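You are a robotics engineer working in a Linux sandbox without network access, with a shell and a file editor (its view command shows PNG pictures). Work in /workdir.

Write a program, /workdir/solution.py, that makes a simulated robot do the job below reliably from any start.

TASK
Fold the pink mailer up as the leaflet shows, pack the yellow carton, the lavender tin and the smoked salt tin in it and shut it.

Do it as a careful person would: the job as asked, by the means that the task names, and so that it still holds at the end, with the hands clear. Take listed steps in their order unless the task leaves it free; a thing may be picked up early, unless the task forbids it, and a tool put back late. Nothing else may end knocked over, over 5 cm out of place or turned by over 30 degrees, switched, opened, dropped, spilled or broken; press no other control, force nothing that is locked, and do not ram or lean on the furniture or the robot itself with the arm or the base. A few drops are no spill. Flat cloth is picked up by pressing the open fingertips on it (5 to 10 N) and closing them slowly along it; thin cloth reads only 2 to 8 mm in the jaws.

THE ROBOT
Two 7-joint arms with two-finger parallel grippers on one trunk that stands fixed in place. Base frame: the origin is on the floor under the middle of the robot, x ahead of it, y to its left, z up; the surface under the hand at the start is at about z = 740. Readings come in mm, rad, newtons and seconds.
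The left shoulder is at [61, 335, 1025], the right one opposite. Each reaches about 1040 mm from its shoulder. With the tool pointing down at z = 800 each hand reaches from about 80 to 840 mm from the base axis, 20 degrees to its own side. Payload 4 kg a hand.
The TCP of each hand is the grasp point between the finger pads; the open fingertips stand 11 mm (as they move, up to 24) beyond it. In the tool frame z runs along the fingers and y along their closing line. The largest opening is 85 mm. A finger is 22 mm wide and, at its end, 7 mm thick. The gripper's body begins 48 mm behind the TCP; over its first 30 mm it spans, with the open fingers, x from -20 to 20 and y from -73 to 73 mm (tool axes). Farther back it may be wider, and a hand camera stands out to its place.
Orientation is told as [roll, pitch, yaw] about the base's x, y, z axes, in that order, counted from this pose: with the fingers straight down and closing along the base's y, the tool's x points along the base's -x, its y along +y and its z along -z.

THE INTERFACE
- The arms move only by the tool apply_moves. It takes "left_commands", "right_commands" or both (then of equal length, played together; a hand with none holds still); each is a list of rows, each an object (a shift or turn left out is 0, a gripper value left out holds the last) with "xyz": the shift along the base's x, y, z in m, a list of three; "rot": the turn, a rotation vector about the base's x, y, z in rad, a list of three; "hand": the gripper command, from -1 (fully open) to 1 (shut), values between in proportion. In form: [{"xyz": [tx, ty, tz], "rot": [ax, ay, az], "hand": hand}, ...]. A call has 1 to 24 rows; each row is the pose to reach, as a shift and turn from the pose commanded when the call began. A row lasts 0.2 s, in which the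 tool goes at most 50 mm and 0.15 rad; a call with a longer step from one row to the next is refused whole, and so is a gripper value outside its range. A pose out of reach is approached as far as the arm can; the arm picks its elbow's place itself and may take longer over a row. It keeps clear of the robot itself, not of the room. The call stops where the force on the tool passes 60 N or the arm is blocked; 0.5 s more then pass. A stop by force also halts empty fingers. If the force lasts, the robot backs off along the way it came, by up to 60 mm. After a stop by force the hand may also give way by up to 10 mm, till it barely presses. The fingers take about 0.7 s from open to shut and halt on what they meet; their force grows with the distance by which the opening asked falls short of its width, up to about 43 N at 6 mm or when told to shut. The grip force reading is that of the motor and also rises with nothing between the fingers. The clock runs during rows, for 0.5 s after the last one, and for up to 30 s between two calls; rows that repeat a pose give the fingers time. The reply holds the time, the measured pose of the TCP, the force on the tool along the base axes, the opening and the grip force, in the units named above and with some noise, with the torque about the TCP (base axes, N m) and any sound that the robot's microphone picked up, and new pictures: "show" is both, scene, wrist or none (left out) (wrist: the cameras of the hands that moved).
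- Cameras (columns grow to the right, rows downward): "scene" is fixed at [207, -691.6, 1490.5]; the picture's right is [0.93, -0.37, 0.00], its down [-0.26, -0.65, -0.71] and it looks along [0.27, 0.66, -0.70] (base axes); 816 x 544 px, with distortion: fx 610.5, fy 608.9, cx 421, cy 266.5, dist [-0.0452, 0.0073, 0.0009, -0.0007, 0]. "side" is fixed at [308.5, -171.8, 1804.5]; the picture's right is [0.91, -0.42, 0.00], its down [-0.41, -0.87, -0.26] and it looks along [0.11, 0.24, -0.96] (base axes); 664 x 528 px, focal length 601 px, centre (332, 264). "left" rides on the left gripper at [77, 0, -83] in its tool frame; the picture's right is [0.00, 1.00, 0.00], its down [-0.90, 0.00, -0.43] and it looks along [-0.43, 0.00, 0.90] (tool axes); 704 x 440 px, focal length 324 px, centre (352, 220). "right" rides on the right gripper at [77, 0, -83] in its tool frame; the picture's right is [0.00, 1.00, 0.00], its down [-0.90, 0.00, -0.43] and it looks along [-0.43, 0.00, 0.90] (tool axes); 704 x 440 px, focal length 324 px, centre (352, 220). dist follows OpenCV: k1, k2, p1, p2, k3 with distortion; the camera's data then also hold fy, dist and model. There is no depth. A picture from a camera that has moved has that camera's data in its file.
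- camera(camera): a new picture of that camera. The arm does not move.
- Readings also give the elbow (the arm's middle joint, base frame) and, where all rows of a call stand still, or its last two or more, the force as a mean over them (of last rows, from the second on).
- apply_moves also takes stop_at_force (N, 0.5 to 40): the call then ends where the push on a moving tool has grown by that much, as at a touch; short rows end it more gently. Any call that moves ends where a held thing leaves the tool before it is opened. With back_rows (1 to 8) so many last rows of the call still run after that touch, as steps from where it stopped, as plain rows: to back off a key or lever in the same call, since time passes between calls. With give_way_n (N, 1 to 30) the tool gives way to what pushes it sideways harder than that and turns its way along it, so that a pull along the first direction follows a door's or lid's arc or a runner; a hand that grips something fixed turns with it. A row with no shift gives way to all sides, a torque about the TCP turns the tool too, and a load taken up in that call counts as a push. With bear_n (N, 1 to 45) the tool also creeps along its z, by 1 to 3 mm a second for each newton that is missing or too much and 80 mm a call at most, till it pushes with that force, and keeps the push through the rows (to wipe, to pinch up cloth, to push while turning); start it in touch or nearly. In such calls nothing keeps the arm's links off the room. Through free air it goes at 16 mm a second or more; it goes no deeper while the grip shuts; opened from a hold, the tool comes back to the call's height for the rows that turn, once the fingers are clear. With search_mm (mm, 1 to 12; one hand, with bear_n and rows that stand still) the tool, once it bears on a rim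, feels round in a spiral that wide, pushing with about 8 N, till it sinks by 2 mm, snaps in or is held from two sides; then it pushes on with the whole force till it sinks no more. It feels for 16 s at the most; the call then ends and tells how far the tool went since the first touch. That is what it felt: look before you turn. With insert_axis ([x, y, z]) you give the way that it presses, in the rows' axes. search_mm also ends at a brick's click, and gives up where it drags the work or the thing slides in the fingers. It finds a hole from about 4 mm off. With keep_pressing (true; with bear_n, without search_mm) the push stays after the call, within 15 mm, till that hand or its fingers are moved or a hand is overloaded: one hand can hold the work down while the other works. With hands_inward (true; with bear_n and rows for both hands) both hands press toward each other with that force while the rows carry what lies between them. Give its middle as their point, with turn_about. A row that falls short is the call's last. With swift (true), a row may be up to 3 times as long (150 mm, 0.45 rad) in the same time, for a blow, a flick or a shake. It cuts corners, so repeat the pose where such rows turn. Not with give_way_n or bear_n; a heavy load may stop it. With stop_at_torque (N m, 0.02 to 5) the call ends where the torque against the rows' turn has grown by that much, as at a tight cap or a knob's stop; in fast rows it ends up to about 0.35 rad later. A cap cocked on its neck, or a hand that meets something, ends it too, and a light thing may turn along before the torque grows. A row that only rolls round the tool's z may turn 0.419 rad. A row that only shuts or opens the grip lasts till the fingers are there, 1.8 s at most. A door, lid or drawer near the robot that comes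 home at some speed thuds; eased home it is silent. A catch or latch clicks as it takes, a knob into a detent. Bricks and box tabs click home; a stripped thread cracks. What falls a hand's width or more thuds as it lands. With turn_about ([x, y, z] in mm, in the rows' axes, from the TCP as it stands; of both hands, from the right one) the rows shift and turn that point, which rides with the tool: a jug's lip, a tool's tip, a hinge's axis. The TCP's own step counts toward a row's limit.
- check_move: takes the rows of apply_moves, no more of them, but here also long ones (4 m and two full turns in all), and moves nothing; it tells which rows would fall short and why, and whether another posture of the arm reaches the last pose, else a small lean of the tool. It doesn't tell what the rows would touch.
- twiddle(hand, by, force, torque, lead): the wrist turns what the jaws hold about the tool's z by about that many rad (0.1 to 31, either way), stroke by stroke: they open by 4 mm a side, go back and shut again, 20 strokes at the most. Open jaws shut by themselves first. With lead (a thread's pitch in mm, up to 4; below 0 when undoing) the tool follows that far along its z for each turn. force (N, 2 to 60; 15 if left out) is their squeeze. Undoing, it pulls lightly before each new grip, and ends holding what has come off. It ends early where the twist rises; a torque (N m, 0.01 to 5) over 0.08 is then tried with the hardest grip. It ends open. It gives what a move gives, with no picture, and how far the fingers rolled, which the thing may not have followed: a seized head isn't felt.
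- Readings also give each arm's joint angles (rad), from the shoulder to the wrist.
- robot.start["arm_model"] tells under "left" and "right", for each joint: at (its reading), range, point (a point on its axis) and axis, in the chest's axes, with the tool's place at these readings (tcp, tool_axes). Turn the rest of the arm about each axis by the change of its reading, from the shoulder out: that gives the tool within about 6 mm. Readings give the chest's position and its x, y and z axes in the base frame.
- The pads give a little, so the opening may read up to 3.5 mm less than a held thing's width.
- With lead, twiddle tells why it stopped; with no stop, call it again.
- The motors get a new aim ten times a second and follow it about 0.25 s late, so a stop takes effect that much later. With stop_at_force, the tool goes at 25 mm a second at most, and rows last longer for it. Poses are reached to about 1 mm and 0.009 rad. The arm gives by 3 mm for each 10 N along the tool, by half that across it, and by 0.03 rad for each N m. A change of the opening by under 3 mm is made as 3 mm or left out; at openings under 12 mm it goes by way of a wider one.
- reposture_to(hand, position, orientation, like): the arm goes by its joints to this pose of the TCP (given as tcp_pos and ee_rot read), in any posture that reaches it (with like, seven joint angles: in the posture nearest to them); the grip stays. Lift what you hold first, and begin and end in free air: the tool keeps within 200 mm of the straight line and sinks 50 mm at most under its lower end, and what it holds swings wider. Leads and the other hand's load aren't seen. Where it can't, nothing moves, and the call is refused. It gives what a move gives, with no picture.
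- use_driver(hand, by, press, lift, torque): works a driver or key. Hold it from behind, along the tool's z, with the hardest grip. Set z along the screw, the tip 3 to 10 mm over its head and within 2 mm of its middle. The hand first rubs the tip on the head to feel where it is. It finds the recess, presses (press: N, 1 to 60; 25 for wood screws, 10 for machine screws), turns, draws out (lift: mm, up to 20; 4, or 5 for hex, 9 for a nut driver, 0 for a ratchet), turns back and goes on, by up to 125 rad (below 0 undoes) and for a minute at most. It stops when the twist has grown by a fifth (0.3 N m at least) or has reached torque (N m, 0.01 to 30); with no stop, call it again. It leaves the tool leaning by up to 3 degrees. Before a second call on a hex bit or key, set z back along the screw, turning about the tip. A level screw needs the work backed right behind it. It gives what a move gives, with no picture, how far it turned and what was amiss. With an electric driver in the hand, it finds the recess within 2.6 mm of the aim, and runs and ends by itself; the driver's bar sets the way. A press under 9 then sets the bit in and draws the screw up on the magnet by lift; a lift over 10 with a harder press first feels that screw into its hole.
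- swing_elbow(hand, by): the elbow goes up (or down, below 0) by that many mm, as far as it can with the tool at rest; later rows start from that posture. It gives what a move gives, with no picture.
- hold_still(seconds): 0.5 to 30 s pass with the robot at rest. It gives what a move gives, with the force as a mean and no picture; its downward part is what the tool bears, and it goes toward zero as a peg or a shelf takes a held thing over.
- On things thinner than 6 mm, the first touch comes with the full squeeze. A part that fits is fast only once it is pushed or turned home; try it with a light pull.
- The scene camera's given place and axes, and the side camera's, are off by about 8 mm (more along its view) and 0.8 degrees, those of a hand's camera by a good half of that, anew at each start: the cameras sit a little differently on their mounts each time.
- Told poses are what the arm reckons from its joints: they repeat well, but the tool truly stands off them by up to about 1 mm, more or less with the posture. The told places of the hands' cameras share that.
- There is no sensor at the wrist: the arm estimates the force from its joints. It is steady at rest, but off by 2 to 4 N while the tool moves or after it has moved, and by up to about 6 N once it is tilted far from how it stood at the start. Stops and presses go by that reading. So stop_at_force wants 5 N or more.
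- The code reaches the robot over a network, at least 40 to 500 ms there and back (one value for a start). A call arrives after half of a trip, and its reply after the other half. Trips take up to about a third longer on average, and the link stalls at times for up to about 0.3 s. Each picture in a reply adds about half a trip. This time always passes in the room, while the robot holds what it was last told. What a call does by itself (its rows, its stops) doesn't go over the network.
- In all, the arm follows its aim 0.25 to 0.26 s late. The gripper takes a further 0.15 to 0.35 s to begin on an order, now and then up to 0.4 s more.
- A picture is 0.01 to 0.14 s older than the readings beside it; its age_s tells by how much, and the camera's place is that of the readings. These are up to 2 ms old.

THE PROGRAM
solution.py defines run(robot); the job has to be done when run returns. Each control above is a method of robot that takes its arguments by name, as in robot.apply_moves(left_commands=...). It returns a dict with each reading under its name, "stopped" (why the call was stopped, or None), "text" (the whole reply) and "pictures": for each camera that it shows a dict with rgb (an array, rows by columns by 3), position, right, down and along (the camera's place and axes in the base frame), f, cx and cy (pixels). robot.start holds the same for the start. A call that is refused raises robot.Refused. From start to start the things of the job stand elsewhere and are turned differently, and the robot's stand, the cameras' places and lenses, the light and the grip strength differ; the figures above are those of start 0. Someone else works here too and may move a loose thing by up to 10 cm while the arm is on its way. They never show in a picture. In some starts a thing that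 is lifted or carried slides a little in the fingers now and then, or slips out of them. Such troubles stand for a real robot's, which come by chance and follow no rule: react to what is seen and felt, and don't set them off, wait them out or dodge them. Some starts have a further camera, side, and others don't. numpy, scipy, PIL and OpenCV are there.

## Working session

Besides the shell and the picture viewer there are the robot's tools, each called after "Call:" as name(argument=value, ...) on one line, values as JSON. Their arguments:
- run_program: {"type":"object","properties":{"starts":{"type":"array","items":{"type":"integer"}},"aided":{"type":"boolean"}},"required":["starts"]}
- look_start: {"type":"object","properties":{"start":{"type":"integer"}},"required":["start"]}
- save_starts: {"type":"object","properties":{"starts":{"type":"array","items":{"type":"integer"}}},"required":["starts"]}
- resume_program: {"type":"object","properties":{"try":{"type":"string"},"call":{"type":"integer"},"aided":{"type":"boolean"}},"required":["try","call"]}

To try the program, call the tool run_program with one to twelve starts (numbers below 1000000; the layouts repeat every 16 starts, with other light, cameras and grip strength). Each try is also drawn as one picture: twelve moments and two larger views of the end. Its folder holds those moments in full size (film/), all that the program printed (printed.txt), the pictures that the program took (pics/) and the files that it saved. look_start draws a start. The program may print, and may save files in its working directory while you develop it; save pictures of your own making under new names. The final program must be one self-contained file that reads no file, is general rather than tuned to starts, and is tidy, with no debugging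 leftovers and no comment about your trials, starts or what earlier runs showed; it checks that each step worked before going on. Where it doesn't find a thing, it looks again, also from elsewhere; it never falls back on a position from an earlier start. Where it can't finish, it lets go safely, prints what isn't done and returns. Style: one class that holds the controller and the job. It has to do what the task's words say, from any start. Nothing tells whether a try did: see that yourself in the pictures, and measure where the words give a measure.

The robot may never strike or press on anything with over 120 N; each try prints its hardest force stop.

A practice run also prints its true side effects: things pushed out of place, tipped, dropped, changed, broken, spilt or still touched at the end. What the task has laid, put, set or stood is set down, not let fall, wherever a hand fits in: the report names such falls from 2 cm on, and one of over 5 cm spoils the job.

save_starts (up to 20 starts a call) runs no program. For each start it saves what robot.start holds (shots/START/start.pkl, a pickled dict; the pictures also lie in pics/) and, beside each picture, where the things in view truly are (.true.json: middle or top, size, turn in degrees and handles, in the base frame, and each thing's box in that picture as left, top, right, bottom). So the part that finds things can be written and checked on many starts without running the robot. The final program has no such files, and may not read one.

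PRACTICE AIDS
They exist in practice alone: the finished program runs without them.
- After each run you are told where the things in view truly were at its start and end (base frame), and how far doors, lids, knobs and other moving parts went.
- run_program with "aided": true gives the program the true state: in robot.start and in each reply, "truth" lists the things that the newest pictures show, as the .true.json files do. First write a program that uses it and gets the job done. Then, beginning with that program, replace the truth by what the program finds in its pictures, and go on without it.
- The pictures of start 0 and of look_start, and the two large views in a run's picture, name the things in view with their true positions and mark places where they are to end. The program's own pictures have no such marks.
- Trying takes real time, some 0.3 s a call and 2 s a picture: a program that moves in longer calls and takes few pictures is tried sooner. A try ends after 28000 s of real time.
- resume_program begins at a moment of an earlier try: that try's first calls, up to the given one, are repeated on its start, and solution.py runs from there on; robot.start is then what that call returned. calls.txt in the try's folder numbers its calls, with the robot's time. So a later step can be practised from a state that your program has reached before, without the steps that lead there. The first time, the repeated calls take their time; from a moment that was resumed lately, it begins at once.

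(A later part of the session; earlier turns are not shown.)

```bash
cd /workdir; cat lib.py; cat geo.py; cat viz.py
```

```text
import numpy as np, cv2, pickle
from scipy.spatial.transform import Rotation as Rot
np.set_printoptions(precision=1, suppress=True, linewidth=200)
R0 = np.diag([-1.0, 1.0, -1.0])
def unit(v):
    v = np.asarray(v, float); return v / np.linalg.norm(v)
def rz(deg): return Rot.from_euler('z', deg, degrees=True).as_matrix()
def rx(deg): return Rot.from_euler('x', deg, degrees=True).as_matrix()
def ry(deg): return Rot.from_euler('y', deg, degrees=True).as_matrix()
def frame(z, xh):
    z = unit(z); x = unit(np.asarray(xh, float) - z * np.dot(xh, z))
    return np.column_stack([x, np.cross(z, x), z])
def tiplen(opening):
    return 10.6 - 44.0 + np.sqrt(57.5**2 - (37.0 - (85.4 - opening) / 2) ** 2)
def gcmd(opening): return float(np.clip(1 - 2 * round(float(opening), 1) / 85.0, -1, 1))
class Bot:
    def __init__(s, robot):
        s.robot = robot; s.r = robot.start; s.cmd = {}; s.T = {}; s.n = 0; s.hist = {}; s.seen = set(); s.dry = getattr(robot, 'dry', False) is True; s.state = {}; s.moving = {}; s.allow = ()
        if s.dry: robot.bot = s
        s.open = {h: (0.0 if s.r[h + '_opening'] < 4 else min(85.0, s.r[h + '_opening'])) for h in ('left', 'right')}
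        s.take(s.r)
        for h in ('left', 'right'): s.sync(h)
    def take(s, r):
        s.r = r
        tr = r.get('truth')
        if tr:
            if isinstance(tr, dict): tr = tr.get('things', tr)
            s.seen = set()
            for t in tr: s.T[t['name']] = t; s.seen.add(t['name'])
    def meas(s, h):
        return np.array(s.r[h + '_tcp_pos'], float), Rot.from_euler('xyz', s.r[h + '_ee_rot']).as_matrix() @ R0
    def sync(s, h): s.cmd[h] = s.meas(h)
    def model_state(s, f):
        f = (s.part[0] + f * (s.part[1] - s.part[0]))
        return {**s.state, **{k: np.interp(f, np.linspace(0, 1, len(v)), v) for k, v in s.moving.items()}}
    def mailer(s):
        if s.dry and hasattr(s, 'Mo'): return
        m = s.T['pink mailer']; s.Mo = np.array([m['centre'][0], m['centre'][1], 740.0]); s.MR = rz(m['yaw'])
    def W(s, tip, R, opening=0.0):
        """waypoint from a fingertip place and tool axes in the mailer frame"""
        Rw = s.MR @ R
        return (s.Mo + s.MR @ np.asarray(tip, float) - Rw[:, 2] * tiplen(opening), Rw, opening)
    def tip(s, h):
        p, R = s.meas(h); return s.MR.T @ (p + R[:, 2] * tiplen(s.r[h + '_opening']) - s.Mo)
    def force(s, h): return s.MR.T @ np.array(s.r[h + '_contact_force'])
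    def angles(s):
        return ' '.join('%s=%.0f' % (''.join(w[0] for w in n.split()[2:]) if n != 'pink mailer lid' else 'lid', t['now']) for n, t in sorted(s.T.items()) if 'now' in t and n in s.seen and 'mailer' in n)
    def log(s, tag):
        if s.dry: return print('[%d] %s t=%.0f' % (s.n, tag, s.r['clock']))
        m = s.T['pink mailer']
        print('[%d] %s t=%.0f' % (s.n, tag, s.r['clock']), 'L', s.tip('left'), s.force('left'), '%.1f' % s.r['left_opening'], 'R', s.tip('right'), s.force('right'), '%.1f' % s.r['right_opening'], s.r['stopped'] or '')
        if s.r.get('pictures'): print('     ', m['centre'], m['yaw'], m['tilt'], s.angles(), 'q6 %.2f %.2f' % (s.r['left_joint angles'][5], s.r['right_joint angles'][5]))
    def go(s, left=None, right=None, step=45.0, turn=0.14, show=None, hold=0, allow=(), moving=None, **opt):
        s.allow = allow.split() if allow else (); s.moving = {}
        ways = {h: (w if isinstance(w, list) else [w]) for h, w in (('left', left), ('right', right)) if w is not None}
        n = max(len(w) for w in ways.values())
        rows = {h: [] for h in ways}; cur = {h: s.cmd[h] + (s.open[h],) for h in ways}; marks = [0]
        for k in range(n):
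            m = 1; nxt = {}
            for h, w in ways.items():
                nxt[h] = w[min(k, len(w) - 1)]
                m = max(m, int(np.ceil(np.linalg.norm(nxt[h][0] - cur[h][0]) / step)), int(np.ceil(Rot.from_matrix(nxt[h][1] @ cur[h][1].T).magnitude() / turn)))
            for h in ways:
                rv = Rot.from_matrix(nxt[h][1] @ cur[h][1].T).as_rotvec()
                for j in range(1, m + 1):
                    f = j / m
                    rows[h].append((cur[h][0] + f * (nxt[h][0] - cur[h][0]), Rot.from_rotvec(rv * f).as_matrix() @ cur[h][1], cur[h][2] + f * (nxt[h][2] - cur[h][2])))
                cur[h] = nxt[h]
            marks.append(marks[-1] + m)
        for h in ways: rows[h] += [rows[h][-1]] * hold
        total = len(next(iter(rows.values())))
        for k, v in (moving or {}).items(): s.moving[k] = np.interp(np.arange(1, total + 1), marks, [s.state.get(k, 0)] + list(v))
        for a in range(0, total, 24):
            s.part = (a / max(total - 1, 1), (min(a + 24, total) - 1) / max(total - 1, 1))
            args = dict(opt)
            for h in ways:
                p0, Rc = s.cmd[h]
                args[h + '_commands'] = [dict(xyz=((p - p0) / 1000).tolist(), rot=Rot.from_matrix(R @ Rc.T).as_rotvec().tolist(), hand=gcmd(o)) for p, R, o in rows[h][a:a + 24]]
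            if show and a + 24 >= total: args['show'] = show
            s.take(s.robot.apply_moves(**args)); s.n += 1
            for h in ways:
                e = rows[h][a:a + 24][-1]; s.cmd[h] = e[:2]; s.open[h] = e[2]
            s.save()
            extra = [l for l in s.r['text'].split('\n') if not l.startswith(('clock', 'left_', 'right_', 'chest', 'left joints', 'right joints', 'stops so far'))]
            if extra and any(x.strip() for x in extra): print('   >>', ' | '.join(x for x in extra if x.strip())[:300])
            for h in ways:
                if h + ' hand out of reach' in s.r['text'] and np.linalg.norm(s.meas(h)[0] - s.cmd[h][0]) > 2.5 and np.linalg.norm(s.force(h)) < 8: s.sync(h); s.save()
            if s.r['stopped']:
                rest = {h: (ways[h] if h in ways else [s.cmd[h] + (s.open[h],)]) for h in s.cmd}
                for h in s.cmd: s.sync(h)
                s.save()
                if 'left the tool' not in s.r['stopped']: s.log('STOP'); joints(s); raise SystemExit('stopped')
                done = a + int(s.r['stopped'].split('row ')[1].split()[0]) if 'row ' in s.r['stopped'] else a
                k = max(i for i, m in enumerate(marks[:-1]) if m <= max(done - 2, 0))
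                return s.go(**{h: w[min(k, len(w) - 1):] for h, w in rest.items()}, step=step, hold=hold, show=show)
        for k, v in (moving or {}).items(): s.state[k] = v[-1]
        return s.r
    def save(s):
        if s.dry: return
        s.hist[round(s.r['clock'], 2)] = dict(cmd=dict(s.cmd), open=dict(s.open), Mo=getattr(s, 'Mo', None), MR=getattr(s, 'MR', None), n=s.n, T=dict(s.T))
        pickle.dump(s.hist, open('hist.pkl', 'wb'))
    def resume(s, name, n):
        hist = pickle.load(open('/workdir/runs/%s/hist.pkl' % name, 'rb'))
        e = [v for k, v in sorted(hist.items()) if v['n'] <= n][-1]
        s.cmd, s.open, s.Mo, s.MR, s.n = dict(e['cmd']), dict(e['open']), e['Mo'], e['MR'], n
        s.T = {**e['T'], **s.T}; s.hist = {k: v for k, v in hist.items() if v['n'] <= n}
    def cam(s, c):
        r = s.robot.camera(camera=c); s.n += 1
        s.take({**s.r, **r}); return r['pictures'][c]

def corner(R, d, opening=0.0):
    """offset from the tips' middle to the tip corner that reaches farthest along d"""
    d = np.asarray(d, float)
    sx = R[:, 0] @ d; sy = R[:, 1] @ d
    return R[:, 0] * 11.0 * (np.sign(sx) if abs(sx) > 1e-3 else 0) + R[:, 1] * (opening / 2 + 4.0) * (np.sign(sy) if abs(sy) > 1e-3 else 0)
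def lean(toward, deg, cam):
    """tool axes with the wrist leaning by deg toward a level direction, the camera toward cam"""
    t = unit([toward[0], toward[1], 0]); a = np.radians(deg)
    return frame(-(t * np.sin(a) + np.array([0, 0, np.cos(a)])), [cam[0], cam[1], 0])
def ang(b, name):
    t = b.T.get('pink mailer ' + name)
    return ('%.1f' % t['now']) if t and 'pink mailer ' + name in b.seen else '?'
def swing(P, H, axis, deg):
    H = np.asarray(H, float)
    return H + Rot.from_rotvec(unit(axis) * np.radians(deg)).apply(np.asarray(P, float) - H)
def wait(b, t):
    b.take({**b.r, **b.robot.hold_still(seconds=t)}); b.n += 1
def joints(b):
    print('     q', np.round(b.r['left_joint angles'], 2).tolist(), np.round(b.r['right_joint angles'], 2).tolist())
def look(b, tag, c='scene'):
    if b.dry: return
    b.cam(c); m = b.T['pink mailer']; print('[%d] %s' % (b.n, tag), m['centre'], m['yaw'], m['tilt'], b.angles())
def side_point(sx, alpha, kink, a, out=1.5):
    d = lambda deg: np.array([np.cos(np.radians(deg)), np.sin(np.radians(deg))])
    p = np.array([88, 1.5]) + 61 * d(alpha) + 6.5 * d(alpha + kink / 2) + a * d(alpha + kink) + out * d(alpha + kink - 90)
    return np.array([sx * p[0], 0, p[1]])
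def tipverts(opening=0.0):
    return np.array([(x, sy * (opening / 2 + y), -s) for x in (-11, 11) for sy in (-1, 1) for y, s in ((4, 0), (13, 8))])
def touch(b, p, n, R, opening=0.0):
    """waypoint with the fingertip corner that leads along n at the point p"""
    v = tipverts(opening) @ R.T; d = v @ np.asarray(n, float)
    return b.W(np.asarray(p, float) - v[d > d.max() - 0.05].mean(0), R, opening)
def wall_pt(sy, X, th, r, out=1.5):
    t = np.radians(th); n = np.array([0, -sy * np.sin(t), np.cos(t)])
    return np.array([X, sy * (54 + r * np.cos(t)), 1.5 + r * np.sin(t)]) - n * out, n
def expect(b, **kw):
    for k, (lo, hi) in kw.items(): b.state[k] = (lo + hi) / 2
    if b.dry: return
    names = {''.join(w[0] for w in n.split()[2:]) if n != 'pink mailer lid' else 'lid': t['now'] for n, t in b.T.items() if 'now' in t and 'mailer' in n and n in b.seen}
    for k, (lo, hi) in kw.items():
        if k in names and not lo <= names[k] <= hi: raise SystemExit('unexpected %s=%.0f' % (k, names[k]))
def flap_point(sx, alpha, wt, iw, a, out=1.5):
    d = lambda deg: np.array([np.cos(np.radians(deg)), np.sin(np.radians(deg))])
    p = np.array([88, 1.5]) + 61 * d(alpha) + 6.5 * d(alpha + wt) + a * d(alpha + wt + iw) + out * d(alpha + wt + iw - 90)
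    return np.array([sx * p[0], 0, p[1]])
import numpy as np
from scipy.spatial.transform import Rotation as Rot
def mirror(poly): return [(-x, y) for x, y in poly][::-1]
def build():
    P = {}
    def add(name, parent, point, axis, poly): P[name] = (parent, np.array([*point, 1.5], float), np.array([*axis, 0], float), np.array(poly, float))
    add('floor', None, (0, 0), (1, 0), [(-88, -54), (88, -54), (88, 54), (-88, 54)])
    add('fw', 'floor', (0, -54), (-1, 0), [(-85, -115), (85, -115), (85, -54), (-85, -54)])
    add('bw', 'floor', (0, 54), (1, 0), [(-85, 54), (85, 54), (85, 115), (-85, 115)])
    add('lid', 'bw', (0, 115), (1, 0), [(-77.5, 115), (77.5, 115), (77.5, 219), (-77.5, 219)])
    add('tf', 'lid', (0, 219), (1, 0), [(-72, 219), (72, 219), (72, 256), (66, 267), (55, 272), (-55, 272), (-66, 267), (-72, 256)])
    for s, k in ((-1, 'l'), (1, 'r')):
        f = (lambda p: p) if s > 0 else mirror
        add(k + 'fe', 'fw', (s * 84.5, 0), (0, -s), f([(84.5, -111), (108.5, -111), (133, -95), (133, -55.5), (84.5, -55.5)]))
        add(k + 'be', 'bw', (s * 84.5, 0), (0, -s), f([(84.5, 55.5), (133, 55.5), (133, 95), (108.5, 111), (84.5, 111)]))
        add(k + 'ow', 'floor', (s * 88, 0), (0, -s), f([(88, -54), (149, -54), (149, 54), (88, 54)]))
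        add(k + 'wt', k + 'ow', (s * 149, 0), (0, -s), f([(149, -50), (155.5, -50), (155.5, 50), (149, 50)]))
        add(k + 'iw', k + 'wt', (s * 155.5, 0), (0, -s), f([(155.5, -48), (213, -48), (213, 48), (155.5, 48)]))
        add(k + 'lw', 'lid', (s * 77.5, 0), (0, -s), f([(77.5, 118), (90, 121), (100, 128), (110, 138), (120, 151), (128, 162), (128, 194), (77.5, 210)]))
    return P
PANELS = build()
def poses(ang):
    T = {}
    for n, (par, p, ax, poly) in PANELS.items():
        R = Rot.from_rotvec(ax * np.radians(ang.get(n, 0.0))).as_matrix() if par else np.eye(3)
        t = p - R @ p
        T[n] = (R, t) if par is None else (T[par][0] @ R, T[par][0] @ t + T[par][1])
    return T
def dist(points, ang):
    out = {}
    for n, (R, t) in poses(ang).items():
        q = (points - t) @ R; poly = PANELS[n][3]
        e = np.roll(poly, -1, 0) - poly; nrm = np.column_stack([e[:, 1], -e[:, 0]]) / np.linalg.norm(e, axis=1)[:, None]
        d2 = (q[:, :2] @ nrm.T - (poly * nrm).sum(1)).max(1); dz = np.abs(q[:, 2] - 1.5) - 1.5
        out[n] = np.where((d2 > 0) | (dz > 0), np.hypot(np.maximum(d2, 0), np.maximum(dz, 0)), np.maximum(d2, dz))
    return out
def boxpts(x0, x1, y0, y1, s0, s1, d=4.0):
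    g = [np.linspace(a, b, max(2, int(abs(b - a) / d) + 1)) for a, b in ((x0, x1), (y0, y1), (s0, s1))]
    G = np.stack(np.meshgrid(*g, indexing='ij'), -1)
    m = np.ones(G.shape[:3], bool); m[1:-1, 1:-1, 1:-1] = False
    return G[m]
_cache = {}
def gripper(op):
    """points (x, y, s from the present tip) and their part names"""
    op = 2 * round(op / 2)
    if op in _cache: return _cache[op]
    h = op / 2; f = op / 47.0; shift = 24.1 - (10.6 - 44.0 + np.sqrt(57.5**2 - (37.0 - (85.4 - op) / 2) ** 2))
    parts = {'tip': [], 'finger': [], 'link': [], 'body': [], 'cam': [], 'conn': []}
    for s in np.arange(0, 110, 3.0):
        y = np.interp(s, [0, 8, 38, 47, 90 - shift, 100 - shift, 110], [h + 4, h + 13, h + 13, h * .94 + 28, max(62 + min(f, 1.8) * 5, h + 28), 55 + min(f, 1.5) * 12, 42])
        x = 11 if s < 40 else 19.5; y0 = h if s < 74 - shift else 0
        for sg in (-1, 1): parts['tip' if s < 12 else 'finger' if s < 40 else 'link'].append(boxpts(-x, x, sg * y0, sg * y, s, s)) 
    a = np.linspace(0, 2 * np.pi, 40, endpoint=False)
    for s in np.arange(104, 340, 6.0): r = 38 if s < 170 else 47; parts['body'].append(np.column_stack([r * np.cos(a), r * np.sin(a), np.full(40, s - shift)]))
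    parts['cam'] += [boxpts(40, 96, -22, 22, 110 - shift, 144 - shift), boxpts(30, 75, -45, 45, 160 - shift, 205 - shift, 6)]
    parts['conn'].append(boxpts(-58, -38, -20, 20, 110 - shift, 149 - shift))
    pts = np.vstack([np.vstack(v) for v in parts.values()]); names = np.concatenate([[k] * len(np.vstack(v)) for k, v in parts.items()])
    _cache[op] = (pts * [1, 1, -1], names); return _cache[op]
import json,glob,pickle,numpy as np,cv2
def project(p,P):
    d=np.asarray(P,float)-np.asarray(p['position'])
    z=d@np.asarray(p['along']); x=d@np.asarray(p['right'])/z; y=d@np.asarray(p['down'])/z
    if 'dist' in p:
        k1,k2,p1,p2,k3=p['dist']; r2=x*x+y*y; s=1+k1*r2+k2*r2*r2+k3*r2**3
        x,y=x*s+2*p1*x*y+p2*(r2+2*x*x), y*s+p1*(r2+2*y*y)+2*p2*x*y
    u=p['cx']+p['f']*x; v=p['cy']+p.get('fy',p['f'])*y
    u=np.where(z>1,u,-1e4)
    return np.stack([u,v],-1)
def topview(p,x0=100,x1=1100,y0=-600,y1=800,res=2.5,z=741):
    xs=np.arange(x1,x0,-res); ys=np.arange(y1,y0,-res)
    X,Y=np.meshgrid(xs,ys,indexing='ij')
    uv=project(p,np.stack([X,Y,np.full_like(X,z)],-1)).astype(np.float32)
    return cv2.remap(p['rgb'],uv[...,0],uv[...,1],cv2.INTER_LINEAR)
def truth(i):
    T={}
    for f in glob.glob(f'/workdir/shots/{i}/pics/*.true.json'):
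        for t in json.load(open(f))['things']: T[t['name']]=t
    return T
def start(i): return pickle.load(open(f'/workdir/shots/{i}/start.pkl','rb'))
def loadpic(path):
    p=json.load(open(path+'.json')); p['rgb']=cv2.imread(path+'.png')[...,::-1].copy(); return p
def mview(p,Mo,yaw,x0=-230,x1=230,y0=-130,y1=290,res=0.3,z=743):
    xs=np.arange(x0,x1,res); ys=np.arange(y1,y0,-res)
    X,Y=np.meshgrid(xs,ys); a=np.radians(yaw)
    P=np.stack([Mo[0]+np.cos(a)*X-np.sin(a)*Y,Mo[1]+np.sin(a)*X+np.cos(a)*Y,np.full_like(X,z)],-1)
    uv=project(p,P).astype(np.float32)
    im=cv2.remap(p['rgb'],uv[...,0],uv[...,1],cv2.INTER_CUBIC)
    return im
def grid(im,x0,y1,res,step=20):
    im=im.copy(); H,W=im.shape[:2]
    for x in range(-400,400,step):
        u=int(round((x-x0)/res))
        if 0<=u<W:
            cv2.putText(im,str(x),(u+2,12),0,.4,(255,255,0))
            for y in range(-400,400,step):
                v=int(round((y1-y)/res))
                if 0<=v<H: cv2.drawMarker(im,(u,v),(0,0,255),cv2.MARKER_CROSS,5)
    for y in range(-400,400,step):
        v=int(round((y1-y)/res))
        if 0<=v<H: cv2.putText(im,str(y),(2,v-2),0,.4,(255,255,0))
    return im
```

```bash
cd /workdir; cat stages.py
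```

```text
SIDE = {'left': -1, 'right': 1}
def above(b, xy, R, z, op=0.0): return b.W([xy[0], xy[1], z] - corner(R, [0, 0, -1], op), R, op)
def press(b, h, xy, R, depth, op=0.0, **other): b.go(**{h: above(b, xy, R, -depth, op)}, **other, step=20, hold=1)
def front_wall(b):
    RL = lean([-1, 0], 30, [0, -1]); RR = lean([1, 0], 0, [0, -1]); cr = RR[:, 0] * -11
    X = 45
    b.go(left=above(b, (-20, 33), RL, 40), right=b.W([X, -124, 60] - cr, RR))
    press(b, 'left', (-20, 33), RL, 17, right=b.W([X, -124, -1] - cr, RR)); b.log('down')
    def arc(a, r, dz=0): return b.W(np.array([X, -54 - r * np.cos(np.radians(a)), dz + r * np.sin(np.radians(a))]) - cr, RR)
    b.go(left=above(b, (-20, 28), RL, -17), right=arc(0, 47, -1), step=6, hold=1); b.log('in')
    b.go(right=[arc(a, 47) for a in range(5, 46, 5)] + [arc(45, 75), arc(0, 70, 1), arc(0, 58, 1)], step=15)
    pts = ((49, 1), (44, 10), (39, 20), (32, 28), (20, 34), (0, 36), (-20, 36), (-30, 34))
    b.go(right=[b.W(np.array([X, -54 - y, z]) - cr, RR) for y, z in pts], step=10, hold=1, show='wrist'); b.log('over')
    b.go(right=[b.W(np.array([X, -54 - y, z]) - cr, RR) for y, z in ((-20, 40), (0, 45), (22, 48), (28, 90))], step=14, show='wrist'); b.log('free')
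    expect(b, fw=(60, 90))
RP = lean([1, 0], 0, [-1, 0])
def carry_and_back(b, goal):
    RL = lean([-1, 0], 30, [0, -1])
    b.go(left=[above(b, (-20, 33), RL, 40), b.W([-120, 30, 160], RL)], right=b.W([30, -64, 100], RP, 50))
    b.go(right=[b.W([30, -62, 24], RP, 50), b.W([30, -55, 24], RP, 0)], step=30, hold=3); b.log('pinch')
    b.Mo = np.array([goal[0], goal[1], 740.0]); b.MR = rz(-90)
    RH = lean([-1, 0.35], 31, [0, 1])
    b.go(right=b.W([30, -55, 25], RP, 0), left=b.W([-120, 80, 120], lean([-1, 0], 30, [1, 0])), step=30)
    b.go(left=above(b, (-45, 95), RH, 50))
    press(b, 'left', (-45, 95), RH, 14); b.log('down')
    def lift(a): return b.W(swing([30, -54, 1.5], [0, 54, 1.5], [1, 0, 0], -a) + [0, 0, 23.0], RP, 0)
    b.go(right=[lift(a) for a in range(7, 78, 7)], hold=2, show='scene'); b.log('lift')
    b.go(right=[lift(a) for a in (70, 60, 50, 42)])
    RS = lean([1, 0], 0, [1, 0])
    b.go(left=[above(b, (-60, 100), RH, 40), above(b, (-200, 130), RH, 140)], step=40)
    b.go(right=[lift(a) for a in (35, 25, 15, 8, 3, 0)], left=[above(b, (-200, 130), RH, 140)] * 2 + [b.W([-120, 230, 190], lean([-1, 0], 10, [1, 1])), b.W([-20, 290, 150], RS)], show='scene'); b.log('flat')
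    expect(b, bw=(18, 45))
    b.go(left=[lid_edge(b, RS, a) for a in range(22, 106, 7)], hold=3, show='scene'); b.log('sweep')
    b.go(left=[lid_edge(b, RS, a) for a in (95, 85, 75, 65, 55)] + [b.W([-20, 210, 230], RS)], show='scene'); b.log('free')
    expect(b, bw=(33, 70))
def lid_edge(b, R, a):
    t = np.radians(a)
    return b.W([-20, 54 + 218 * np.cos(t) + 14, 1.5 + 218 * np.sin(t) - 25], R)
def move_box(b, goal):
    b.Mo = np.array([goal[0], goal[1], 740.0]); b.MR = rz(-90)
    b.go(right=b.W([30, -54, 25], RP, 0), left=b.W([-20, 215, 230], lean([1, 0], 0, [1, 0])), step=30, allow='fw')
def let_go(b):
    b.go(right=[b.W([30, -60, 25], RP, 30), b.W([30, -70, 25], RP, 60)], step=5, hold=1)
    b.go(right=b.W([30, -70, 100], RP, 60), show='both'); b.log('let go')
def hold_flap(b, h, pre=(), **other):
    sx = SIDE[h]; R = lean([sx, 0], 30, [-sx, 0])
    b.go(**{h: list(pre) + [above(b, (sx * 195, 0), R, 90, 66), above(b, (sx * 190, 0), R, 25, 66)]}, **other)
    b.go(**{h: above(b, (sx * 190, 0), R, -13, 66)}, step=20, hold=1, allow='liw riw'); b.log('hold')
def leave_flap(b, h):
    sx = SIDE[h]; return above(b, (sx * 195, 0), lean([sx, 0], 30, [-sx, 0]), 60, 66)
def back_over(b):
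    RS = lean([1, 0], 0, [1, 0]); RB = lean([0, 1], 8, [1, 0])
    at = lambda th, r: touch(b, *wall_pt(1, -10, th, r), RB)
    edge = (26, 34, 42, 50, 58, 66, 74, 82, 90, 98); face = ((108, 195), (116, 195), (124, 195), (130, 195), (133, 150), (135, 100), (137, 56))
    b.go(left=[b.W([-20, 275, 200], RS)] + [lid_edge(b, RS, a) for a in edge] + [at(*f) for f in face], moving=dict(bw=[36] + [max(a, 36) for a in edge] + [f[0] for f in face]), allow='tf lid bw', show='scene'); b.log('137')
    b.go(left=[b.W([-10, 54 - y, z], RB) for y, z in ((41, 26), (43, 12), (44, -2))], hold=1, moving=dict(bw=[148, 158, 162]), allow='bw lid floor'); wait(b, 14); look(b, 'held'); b.log('')
    face = ((160, 47), (150, 50), (137, 54), (135, 100), (133, 150), (130, 195), (124, 195), (118, 195), (112, 195), (106, 195)); edge = (100, 95, 90, 85, 80, 75)
    b.go(left=[at(*f) for f in face] + [lid_edge(b, RS, a) for a in edge], moving=dict(bw=[f[0] for f in face] + [max(a, 88) for a in edge]), allow='tf lid bw', show='scene'); b.log('free')
    expect(b, bw=(80, 114))
def front_over(b):
    RB = lean([0, -1], 8, [-1, 0])
    at = lambda th, r: touch(b, *wall_pt(-1, 25, th, r), RB)
    b.go(right=[b.W([170, -125, 90], RB), b.W([25, -125, 90], RB), b.W([25, -120, 30], RB), b.W([25, -90, 34], RB), at(100, 48), at(120, 52), at(135, 52)], step=30, moving=dict(fw=[52, 52, 52, 72, 100, 120, 135]), allow='fw')
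    b.go(right=[at(148, 51), at(160, 47), at(172, 46)], hold=1, moving=dict(fw=[143, 150, 153], lfe=[-15, -30, -50], rfe=[-15, -30, -50]), allow='fw'); wait(b, 10); look(b, 'held', 'right'); b.log('')
    way = ((160, 47), (150, 50), (135, 52), (120, 52), (100, 50), (90, 48), (80, 48), (70, 48))
    b.go(right=[at(*w) for w in way] + [b.W([25, -95, 90], RB)], step=10, show='wrist', moving=dict(fw=[max(w[0], 88) for w in way] + [88], lfe=[-45] * 9, rfe=[-45] * 9), allow='fw'); b.log('free')
    expect(b, fw=(80, 112)); b.state.update(lbe=-45, rbe=-45)
def ears(b, h, pre=()):
    sx = SIDE[h]
    for sy in (-1, 1):
        RA = lambda a: lean([sx, sy * np.interp(a, [-30, 60], [0.0, -0.25])], 50, [0, -1]); name = h[0] + 'fb'[sy > 0] + 'e'; RE = RA(0)
        def at(a, r=33, z=13): return b.W([sx * (84.5 + r * np.cos(np.radians(a))), sy * (56 - r * np.sin(np.radians(a))), z], RA(a))
        start = list(pre) + [b.W([sx * 165, -120, 70], RE)] if sy < 0 else []
        b.go(**{h: start + [b.W([sx * 160, sy * 118, 16], RA(-70)), at(-76, 60)]})
        arc = range(-60, 136, 15)
        b.go(**{h: [at(a, np.interp(a, [-60, -15], [44, 33])) for a in arc]}, hold=5, show='wrist', moving={name: [a + 21 for a in arc]}, allow=name); b.log('ear over')
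        b.go(**{h: [at(a) for a in (115, 95, 75, 55)] + [at(45, 55, 20), b.W([sx * 160, 0, 25], RE)]}, show='wrist', moving={name: [136, 116, 96, 88, 88, 88]}, allow=name); b.log('ear free'); expect(b, **{name: (70, 106)})
def restore_back(b, h):
    sx = SIDE[h]; RE = lean([sx, 0.6], 50, [0, -1]); P = lambda x, y, z: touch(b, [sx * x, y, z], [0, -1, 0], RE)
    b.go(**{h: [P(165, 20, 30), P(165, 90, 30), P(65, 90, 36), P(65, 70, 36)]})
    b.go(**{h: [P(65, 53, 36)] * 5 + [P(65, 66, 36)]}, step=5, show='wrist', allow='bw'); b.log('back pushed')
    b.go(**{h: [P(65, 90, 36), P(175, 90, 40)]})
def floor_pose(b, h, z):
    sx = SIDE[h]; return above(b, (sx * 17, np.interp(z, [25, 70, 110], [-10, -30, -50])), lean([0, -1], 16, [0, -1]), z, 56)
def hold_floor(b, h, pre=()):
    b.go(**{h: list(pre) + [floor_pose(b, h, 110), floor_pose(b, h, 70), floor_pose(b, h, 25)]})
    b.go(**{h: floor_pose(b, h, -9)}, step=20, hold=1, allow='floor'); b.log('hold')
def aside(b, h, z=110): return b.W([SIDE[h] * 190, -20, z], lean([SIDE[h], 0], 25, [0, -1]))
RQ = lean([1, 0], 22, [-1, 0])
def repinch(b, goal):
    b.go(right=[floor_pose(b, 'right', 100), b.W([110, -70, 130], lean([1, 0], 22, [0, -1]), 50), b.W([110, -70, 130], RQ, 50), b.W([60, -60, 100], RQ, 50)], allow='floor')
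    b.go(right=[b.W([32, -60, 28], RQ, 50), b.W([32, -54, 28], RQ, 0)], step=30, hold=3, allow='fw'); b.log('pinch')
    b.Mo = np.array([goal[0], goal[1], 740.0]); b.MR = rz(-90)
    b.go(right=b.W([32, -54, 28], RQ, 0), left=b.W([-230, 0, 70], lean([-1, 0], 20, [0, -1])), step=30, hold=2, allow='fw', show='both'); b.log('moved')
def side_lift(b, h, o, pivot, tilt):
    sx = SIDE[h]; R = lean([sx, 0], 55, [-sx, 0]); k = h[0]
    p0, R0_ = b.cmd[o]; Q = Rot.from_rotvec(b.MR[:, 1] * -sx * np.radians(tilt)).as_matrix(); c = b.Mo + b.MR @ [-sx * pivot, 0, 0]
    b.go(**{h: [b.W([sx * 245, -10, 70], R), b.W([sx * 240, -10, 14], R)], o: [(p0, R0_, 0), (c + Q @ (p0 - c), Q @ R0_, 0)]}, allow='fw liw low', hold=1, show='wrist'); b.log('tilted')
    b.state[k + 'ow'] = 25
    b.go(**{h: b.W([sx * 192, -10, 13], R)}, allow=k + 'iw')
    b.go(**{o: (p0, R0_, 0)}, step=12, show='both', allow='fw liw low'); b.log('lowered')
    def at(a, r):
        t = np.radians(a); n = np.array([-sx * np.sin(t), 0, np.cos(t)])
        return b.W(np.array([sx * (88 + r * np.cos(t)), -10, 1.5 + r * np.sin(t)]) - 1.5 * n - R[:, 0] * 11, R)
    way = ((16, 100), (25, 100), (35, 100), (45, 98), (55, 92), (62, 70), (68, 48), (78, 48), (88, 48))
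    b.go(**{h: [at(*w) for w in way]}, hold=2, show='wrist', moving={k + 'ow': [max(w[0], 22) for w in way]}, allow='%siw %swt %sow' % (k, k, k)); b.log('up')
    way = ((78, 48), (68, 60), (60, 95), (48, 102), (36, 105), (26, 112), (22, 150))
    b.go(**{h: [at(*w) for w in way]}, show='wrist', moving={k + 'ow': [max(w[0], 40) for w in way]}, allow='%siw %swt %sow' % (k, k, k)); b.log('free'); expect(b, **{k + 'ow': (28, 52)})
def pusher(b, sx, p, lam, op=55, off=6):
    R = rx(6) @ lean([sx, 0], lam, [0, -1]); inward = R[:, 1] * -np.sign(R[0, 1]) * sx
    return b.W(p - inward * (op / 2 + off) + [0, -13, 0], R, op)
def side_roll(b, h):
    sx = SIDE[h]; push = lambda p, *a: pusher(b, sx, p, *a); k = h[0]; A = list(range(24, 91, 6)); K = (30, 40, 50, 60, 70, 80, 90)
    b.go(**{h: [push(np.array([sx * 235, 0, 90]), 30), push(np.array([sx * 215, 0, 45]), 30)]})
    b.go(**{h: [push(side_point(sx, a, 20, 44), 35) for a in A]}, show='wrist', moving={k + 'ow': [max(a, 40) for a in A], k + 'wt': [0, 0, 3] + [10] * (len(A) - 3), k + 'iw': [0, 0, 3] + [10] * (len(A) - 3)}, allow=k + 'iw'); b.log('90')
    b.go(**{h: [push(side_point(sx, 90, q, 44), 35 - (q - 22) * 0.2) for q in K]}, show='wrist', moving={k + 'wt': [q / 2 for q in K], k + 'iw': [q / 2 for q in K]}, allow=k + 'iw'); b.log('k90')
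def side_lock(b, h, o):
    sx = SIDE[h]; k = h[0]
    def roll(q, a, lam):
        p = side_point(sx, 90, q, a); op = (91 - sx * p[0]) / np.cos(np.radians(lam))
        return pusher(b, sx, p, lam, op, 0)
    mv = lambda K: dict(moving={k + 'wt': [q / 2 for q in K], k + 'iw': [q / 2 for q in K]}, allow='%siw %sow %swt' % (k, k, k))
    RL = lean([-sx, 0], 15, [0, -1])
    b.go(**{h: [roll(100, 42, 17), roll(110, 41, 13), roll(120, 40, 9)]}, hold=1, show='wrist', **mv((100, 110, 120))); b.log('k120')
    K = (126, 132, 138, 144, 150)
    b.go(**{h: [roll(q, 39, max(0, (140 - q) * .4)) for q in K]}, hold=1, show='wrist', **mv(K)); b.log('k150')
    K = (155, 160, 165, 170)
    b.go(**{h: [roll(q, 40, 0) for q in K]}, hold=1, show='wrist', **mv(K)); b.log('k170')
    RV = lean([0, -1], 6, [0, -1])
    b.go(**{h: [b.W([sx * 85, -13, 22], RV, 8)]}, hold=4, show='wrist', **mv([180])); b.log('shut')
    b.go(**{h: b.W([sx * 85, -13, 22], RV, 30)}, hold=3, show='wrist', **mv([180])); b.log('open')
def part2(b):
    RF = lean([-1, 0], 30, [1, 0])
    b.go(right=leave_flap(b, 'right'), allow='riw')
    hold_flap(b, 'left', pre=[b.W([-60, 135, 200], lean([-1, 0], 5, [1, 0])), b.W([-200, 135, 160], RF, 30)])
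    front_over(b); b.mailer()
    b.go(left=[leave_flap(b, 'left'), aside(b, 'left')], right=[b.W([120, -105, 100], lean([1, 0], 25, [-1, -1])), b.W([190, -105, 90], lean([1, 0], 40, [0, -1]))], allow='liw')
    hold_floor(b, 'left'); ears(b, 'right')
    b.go(left=[floor_pose(b, 'left', 110), aside(b, 'left')], right=aside(b, 'right'), allow='floor'); b.mailer()
    hold_floor(b, 'right'); ears(b, 'left'); b.mailer()
    repinch(b, (425, 230)); b.mailer()
def part3(b):
    side_lift(b, 'left', 'right', 213, 8); side_roll(b, 'left'); side_lock(b, 'left', 'right')
RV = lean([1, 0], 0, [0, -1])
def palm(b, h):
    sx = SIDE[h]; RT = lean([0, -1], 40, [0, -1]); P = lambda z, op: b.W([sx * 84.5, 25, z], RT, op)
    b.go(**{h: [b.W([sx * 84.5, -13, 23], RV, 16), b.W([sx * 84.5, 10, 30], lean([0, -1], 20, [0, -1]), 16), P(29, 13), P(20, 13)]}, allow='liw riw low row lwt rwt lfe lbe rfe rbe')
    b.go(**{h: P(0, 13)}, step=5, hold=2, show='wrist', allow='liw riw low row lwt rwt lfe lbe rfe rbe'); b.log('palm')
    b.go(**{h: [P(0, 9)] * 3 + [P(0, 22)] * 3 + [P(28, 22)]}, show='wrist', allow='liw riw low row lwt rwt lfe lbe rfe rbe'); b.log('palm off')
def wall_grip(b, h):
    sx = SIDE[h]; RG = lean([0, -1], 5, [0, -1])
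    b.go(**{h: [b.W([sx * 84.5, 0, 32], lean([0, -1], 20, [0, -1]), 22), b.W([sx * 84.5, -15, 30], RG, 22), b.W([sx * 84.5, -15, 30], RG, 0)]}, hold=3, allow='liw riw low row lwt rwt lfe lbe rfe rbe'); b.log('wall grip')
ALL = 'liw riw low row lwt rwt lfe lbe rfe rbe'
def scoop(b, h, o, pivot, tilt):
    sx = SIDE[h]; R = lean([sx, 0], 55, [-sx, 0]); k = h[0]
    p0, R0_ = b.cmd[o]; Q = Rot.from_rotvec(b.MR[:, 1] * -sx * np.radians(tilt)).as_matrix(); c = b.Mo + b.MR @ [-sx * pivot, 0, 0]
    b.go(**{h: [b.W([sx * 245, -10, 70], R), b.W([sx * 240, -10, 14], R)], o: [(p0, R0_, 0), (c + Q @ (p0 - c), Q @ R0_, 0)]}, allow='fw ' + ALL, hold=1)
    b.state[k + 'ow'] = 25
    b.go(**{h: b.W([sx * 192, -10, 13], R)}, allow=ALL)
    b.go(**{o: (p0, R0_, 0)}, step=12, show='wrist', allow='fw ' + ALL); b.log('lowered')
def crease(b, h):
    sx = SIDE[h]; R = lean([sx, 0], 55, [-sx, 0]); k = h[0]
    upper = lambda al, wt, iw, push=0: b.W(flap_point(sx, al, wt, iw, 32) + [-sx * push, -15, 0] - R[:, 0] * 11, R)
    lower = lambda wt, iw, push: b.W(flap_point(sx, 90, wt, iw, 10) + [-sx * 4, -15, -push] + R[:, 0] * 11, R)
    A = range(14, 91, 7)
    b.go(**{h: [upper(a, 10, 8, a / 30) for a in A]}, show='wrist', moving={k + 'ow': [max(a, 22) for a in A]}, allow=ALL); b.log('up'); joints(b)
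    b.go(**{h: [upper(90, 23, 12, 5), lower(40, 13, 0), lower(55, 14, 1), lower(70, 15, 2)]}, hold=1, show='wrist', allow=ALL); b.log('k85')
    b.go(**{h: [lower(85, 15, 3), lower(100, 15, 4)]}, hold=3, show='wrist', allow=ALL); b.log('k115')
    b.go(**{h: [lower(80, 10, 0), lower(65, 5, -4)] + [b.W(flap_point(sx, a, 55, 5, 10, 4) + [0, -15, 0] + R[:, 0] * 11, R) for a in (80, 70, 60, 50, 40, 30)] + [b.W([sx * 200, -15, 60], R)]}, show='wrist', allow=ALL); b.log('free')
def roll(b, h):
    sx = SIDE[h]; k = h[0]; push = lambda p, *a: pusher(b, sx, p, *a)
    b.go(**{h: [push(np.array([sx * 190, 0, 100]), 30), push(flap_point(sx, 40, 52, 5, 42, 14), 30)]})
    A = range(44, 91, 6)
    b.go(**{h: [push(flap_point(sx, a, 66, 14, 42), 30 - (a - 44) * 0.17) for a in A]}, show='wrist', hold=1, allow=ALL); b.log('90')
    def at(wt, iw, a, lam):
        p = flap_point(sx, 90, wt, iw, a); op = (91 - sx * p[0]) / np.cos(np.radians(lam))
        return pusher(b, sx, p, lam, op, 0)
    b.go(**{h: [at(74, 26, 42, 17), at(77, 33, 41, 13), at(80, 40, 40, 9)]}, hold=1, show='wrist', allow=ALL); b.log('k120')
    b.go(**{h: [at(85, q - 85, 39, max(0, (140 - q) * .4)) for q in (126, 132, 138, 144, 150)]}, hold=1, show='wrist', allow=ALL); b.log('k150')
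    b.go(**{h: [at(85, q - 85, 40, 0) for q in (155, 160, 165, 170)]}, hold=1, show='wrist', allow=ALL); b.log('k170')
    b.go(**{h: [b.W([sx * 85, -13, 22], RV, 9)]}, hold=4, show='wrist', allow=ALL); b.log('shut')
    b.go(**{h: b.W([sx * 85, -13, 22], RV, 30)}, hold=3, show='wrist', allow=ALL); b.log('open')

def pinch_pose(h): return lean([SIDE[h], 0], 22, [-SIDE[h], 0])
def repinch2(b, h, o, goal):
    sx = SIDE[h]; R = pinch_pose(h)
    b.go(**{h: [floor_pose(b, h, 25), floor_pose(b, h, 70), floor_pose(b, h, 110), b.W([sx * 110, -70, 130], lean([sx, 0], 22, [0, -1]), 50), b.W([sx * 110, -70, 130], R, 50), b.W([sx * 60, -60, 100], R, 50)]}, allow='floor')
    b.go(**{h: [b.W([sx * 32, -56, 28], R, 50), b.W([sx * 32, -54, 28], R, 0)]}, step=30, hold=3, allow='fw'); b.log('pinch')
    b.Mo = np.array([goal[0], goal[1], 740.0]); b.MR = rz(-90)
    b.go(**{h: b.W([sx * 32, -54, 28], R, 0), o: b.W([-sx * 230, 0, 70], lean([-sx, 0], 35, [0, -1]))}, step=30, hold=2, allow='fw', show='both'); b.log('moved')
def part2b(b):
    RF = lean([-1, 0], 30, [1, 0])
    b.go(right=leave_flap(b, 'right'), allow='riw')
    hold_flap(b, 'left', pre=[b.W([-60, 135, 200], lean([-1, 0], 5, [1, 0])), b.W([-200, 135, 160], RF, 30)])
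    front_over(b); part2c(b)
def part2c(b):
    b.mailer()
    b.go(left=[leave_flap(b, 'left'), aside(b, 'left')], right=[b.W([60, -105, 110], lean([1, 0], 10, [-1, -1]))], allow='liw')
    hold_floor(b, 'right'); ears(b, 'left')
    b.go(right=[floor_pose(b, 'right', 25), floor_pose(b, 'right', 70), floor_pose(b, 'right', 110), aside(b, 'right')], left=aside(b, 'left'), allow='floor'); b.mailer()
    hold_floor(b, 'left'); ears(b, 'right'); b.mailer()
    repinch2(b, 'left', 'right', (425, 230)); b.mailer()
def dry(robot):
    b = Bot(robot); b.mailer()
    robot.margin = -99
    front_wall(b); carry_and_back(b, (365, 230)); move_box(b, (425, 230)); let_go(b); b.state.update(fw=52, bw=36)
    hold_flap(b, 'right'); back_over(b); robot.margin = 5; part2b(b); b.state.update(fw=90, bw=91)
    side_lift(b, 'right', 'left', 213, 8); side_roll(b, 'right'); side_lock(b, 'right', 'left')
def raise_side(b, h):
    sx = SIDE[h]; R = lean([sx, 0], 55, [-sx, 0]); k = h[0]
    upper = lambda al, push=0: b.W(flap_point(sx, al, 7, 6, 34) + [-sx * push, -12, 0] - R[:, 0] * 11, R)
    A = list(range(14, 92, 11))
    b.go(**{h: [upper(a, a / 30) for a in A] + [upper(91, 3)] * 2 + [upper(a, -2) for a in (78, 64, 50, 36, 24)] + [b.W([sx * 235, -12, 50], R)]}, show='wrist', moving={k + 'ow': [max(a, 22) for a in A] + [90, 90, 78, 64, 50, 45, 45, 45]}, allow=ALL); b.log('raised')
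    expect(b, **{k + 'ow': (28, 55)})
def wall_grip(b, h):
    sx = SIDE[h]; RG = lean([0, -1], 6, [0, -1])
    b.go(**{h: b.W([sx * 84.5, -13, 24], RG, 0)}, hold=3, allow=ALL); b.log('wall grip')
def unpinch(b, h):
    sx = SIDE[h]; R = pinch_pose(h)
    b.go(**{h: [b.W([sx * 32, -54, 28], R, 30), b.W([sx * 60, -58, 100], R, 30), b.W([sx * 130, -58, 110], R, 0), b.W([sx * 240, -20, 90], lean([sx, 0], 50, [-sx, 0]))]}, show='wrist', allow='fw'); b.log('away')
def side_lock(b, h, o):
    sx = SIDE[h]; k = h[0]; RG = lean([0, -1], 6, [0, -1])
    def at(q, a, lam):
        wt = min(0.72 * q, 92); p = flap_point(sx, 90, wt, q - wt, a); op = (91 - sx * p[0]) / np.cos(np.radians(lam))
        return pusher(b, sx, p, lam, op, 0)
    b.go(**{h: [at(100, 42, 17), at(110, 42, 13), at(120, 42, 9)] + [at(q, 42 + (q - 120) * 0.15, max(0, (140 - q) * .4)) for q in (126, 132, 138, 144, 150, 156)]}, hold=1, show='wrist', allow=ALL); b.log('k156')
    P = lambda op, z: b.W([sx * min(85, 90.5 - op / 2), -13, z], RG, op)
    b.go(**{h: [P(26, 20), P(22, 21), P(18, 23), P(14, 25), P(0, 26)]}, hold=4, show='wrist', allow=ALL); b.log('shut'); print(b.r[h + '_grip_force'])
    b.go(**{h: [P(0, 24), P(13, 20)]}, hold=3, allow=ALL)
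    T = lambda X, z, op: b.W([sx * X, -13, z], RG, op)
    b.go(**{h: [T(85, 20, 24)] * 2 + [T(85, 74, 24), T(83, 74, 0)]}, hold=3, show='wrist', allow=ALL); b.log('above')
    for z in (57, 52):
        b.go(**{h: T(82.5, z, 0)}, step=8, hold=2, show='wrist', allow=ALL); b.log('press')
    b.go(**{h: [T(83, 74, 0)] + [T(85, 74, 30)] * 4 + [T(85, 24, 30)]}, show='wrist', allow=ALL); b.log('straddle')
```

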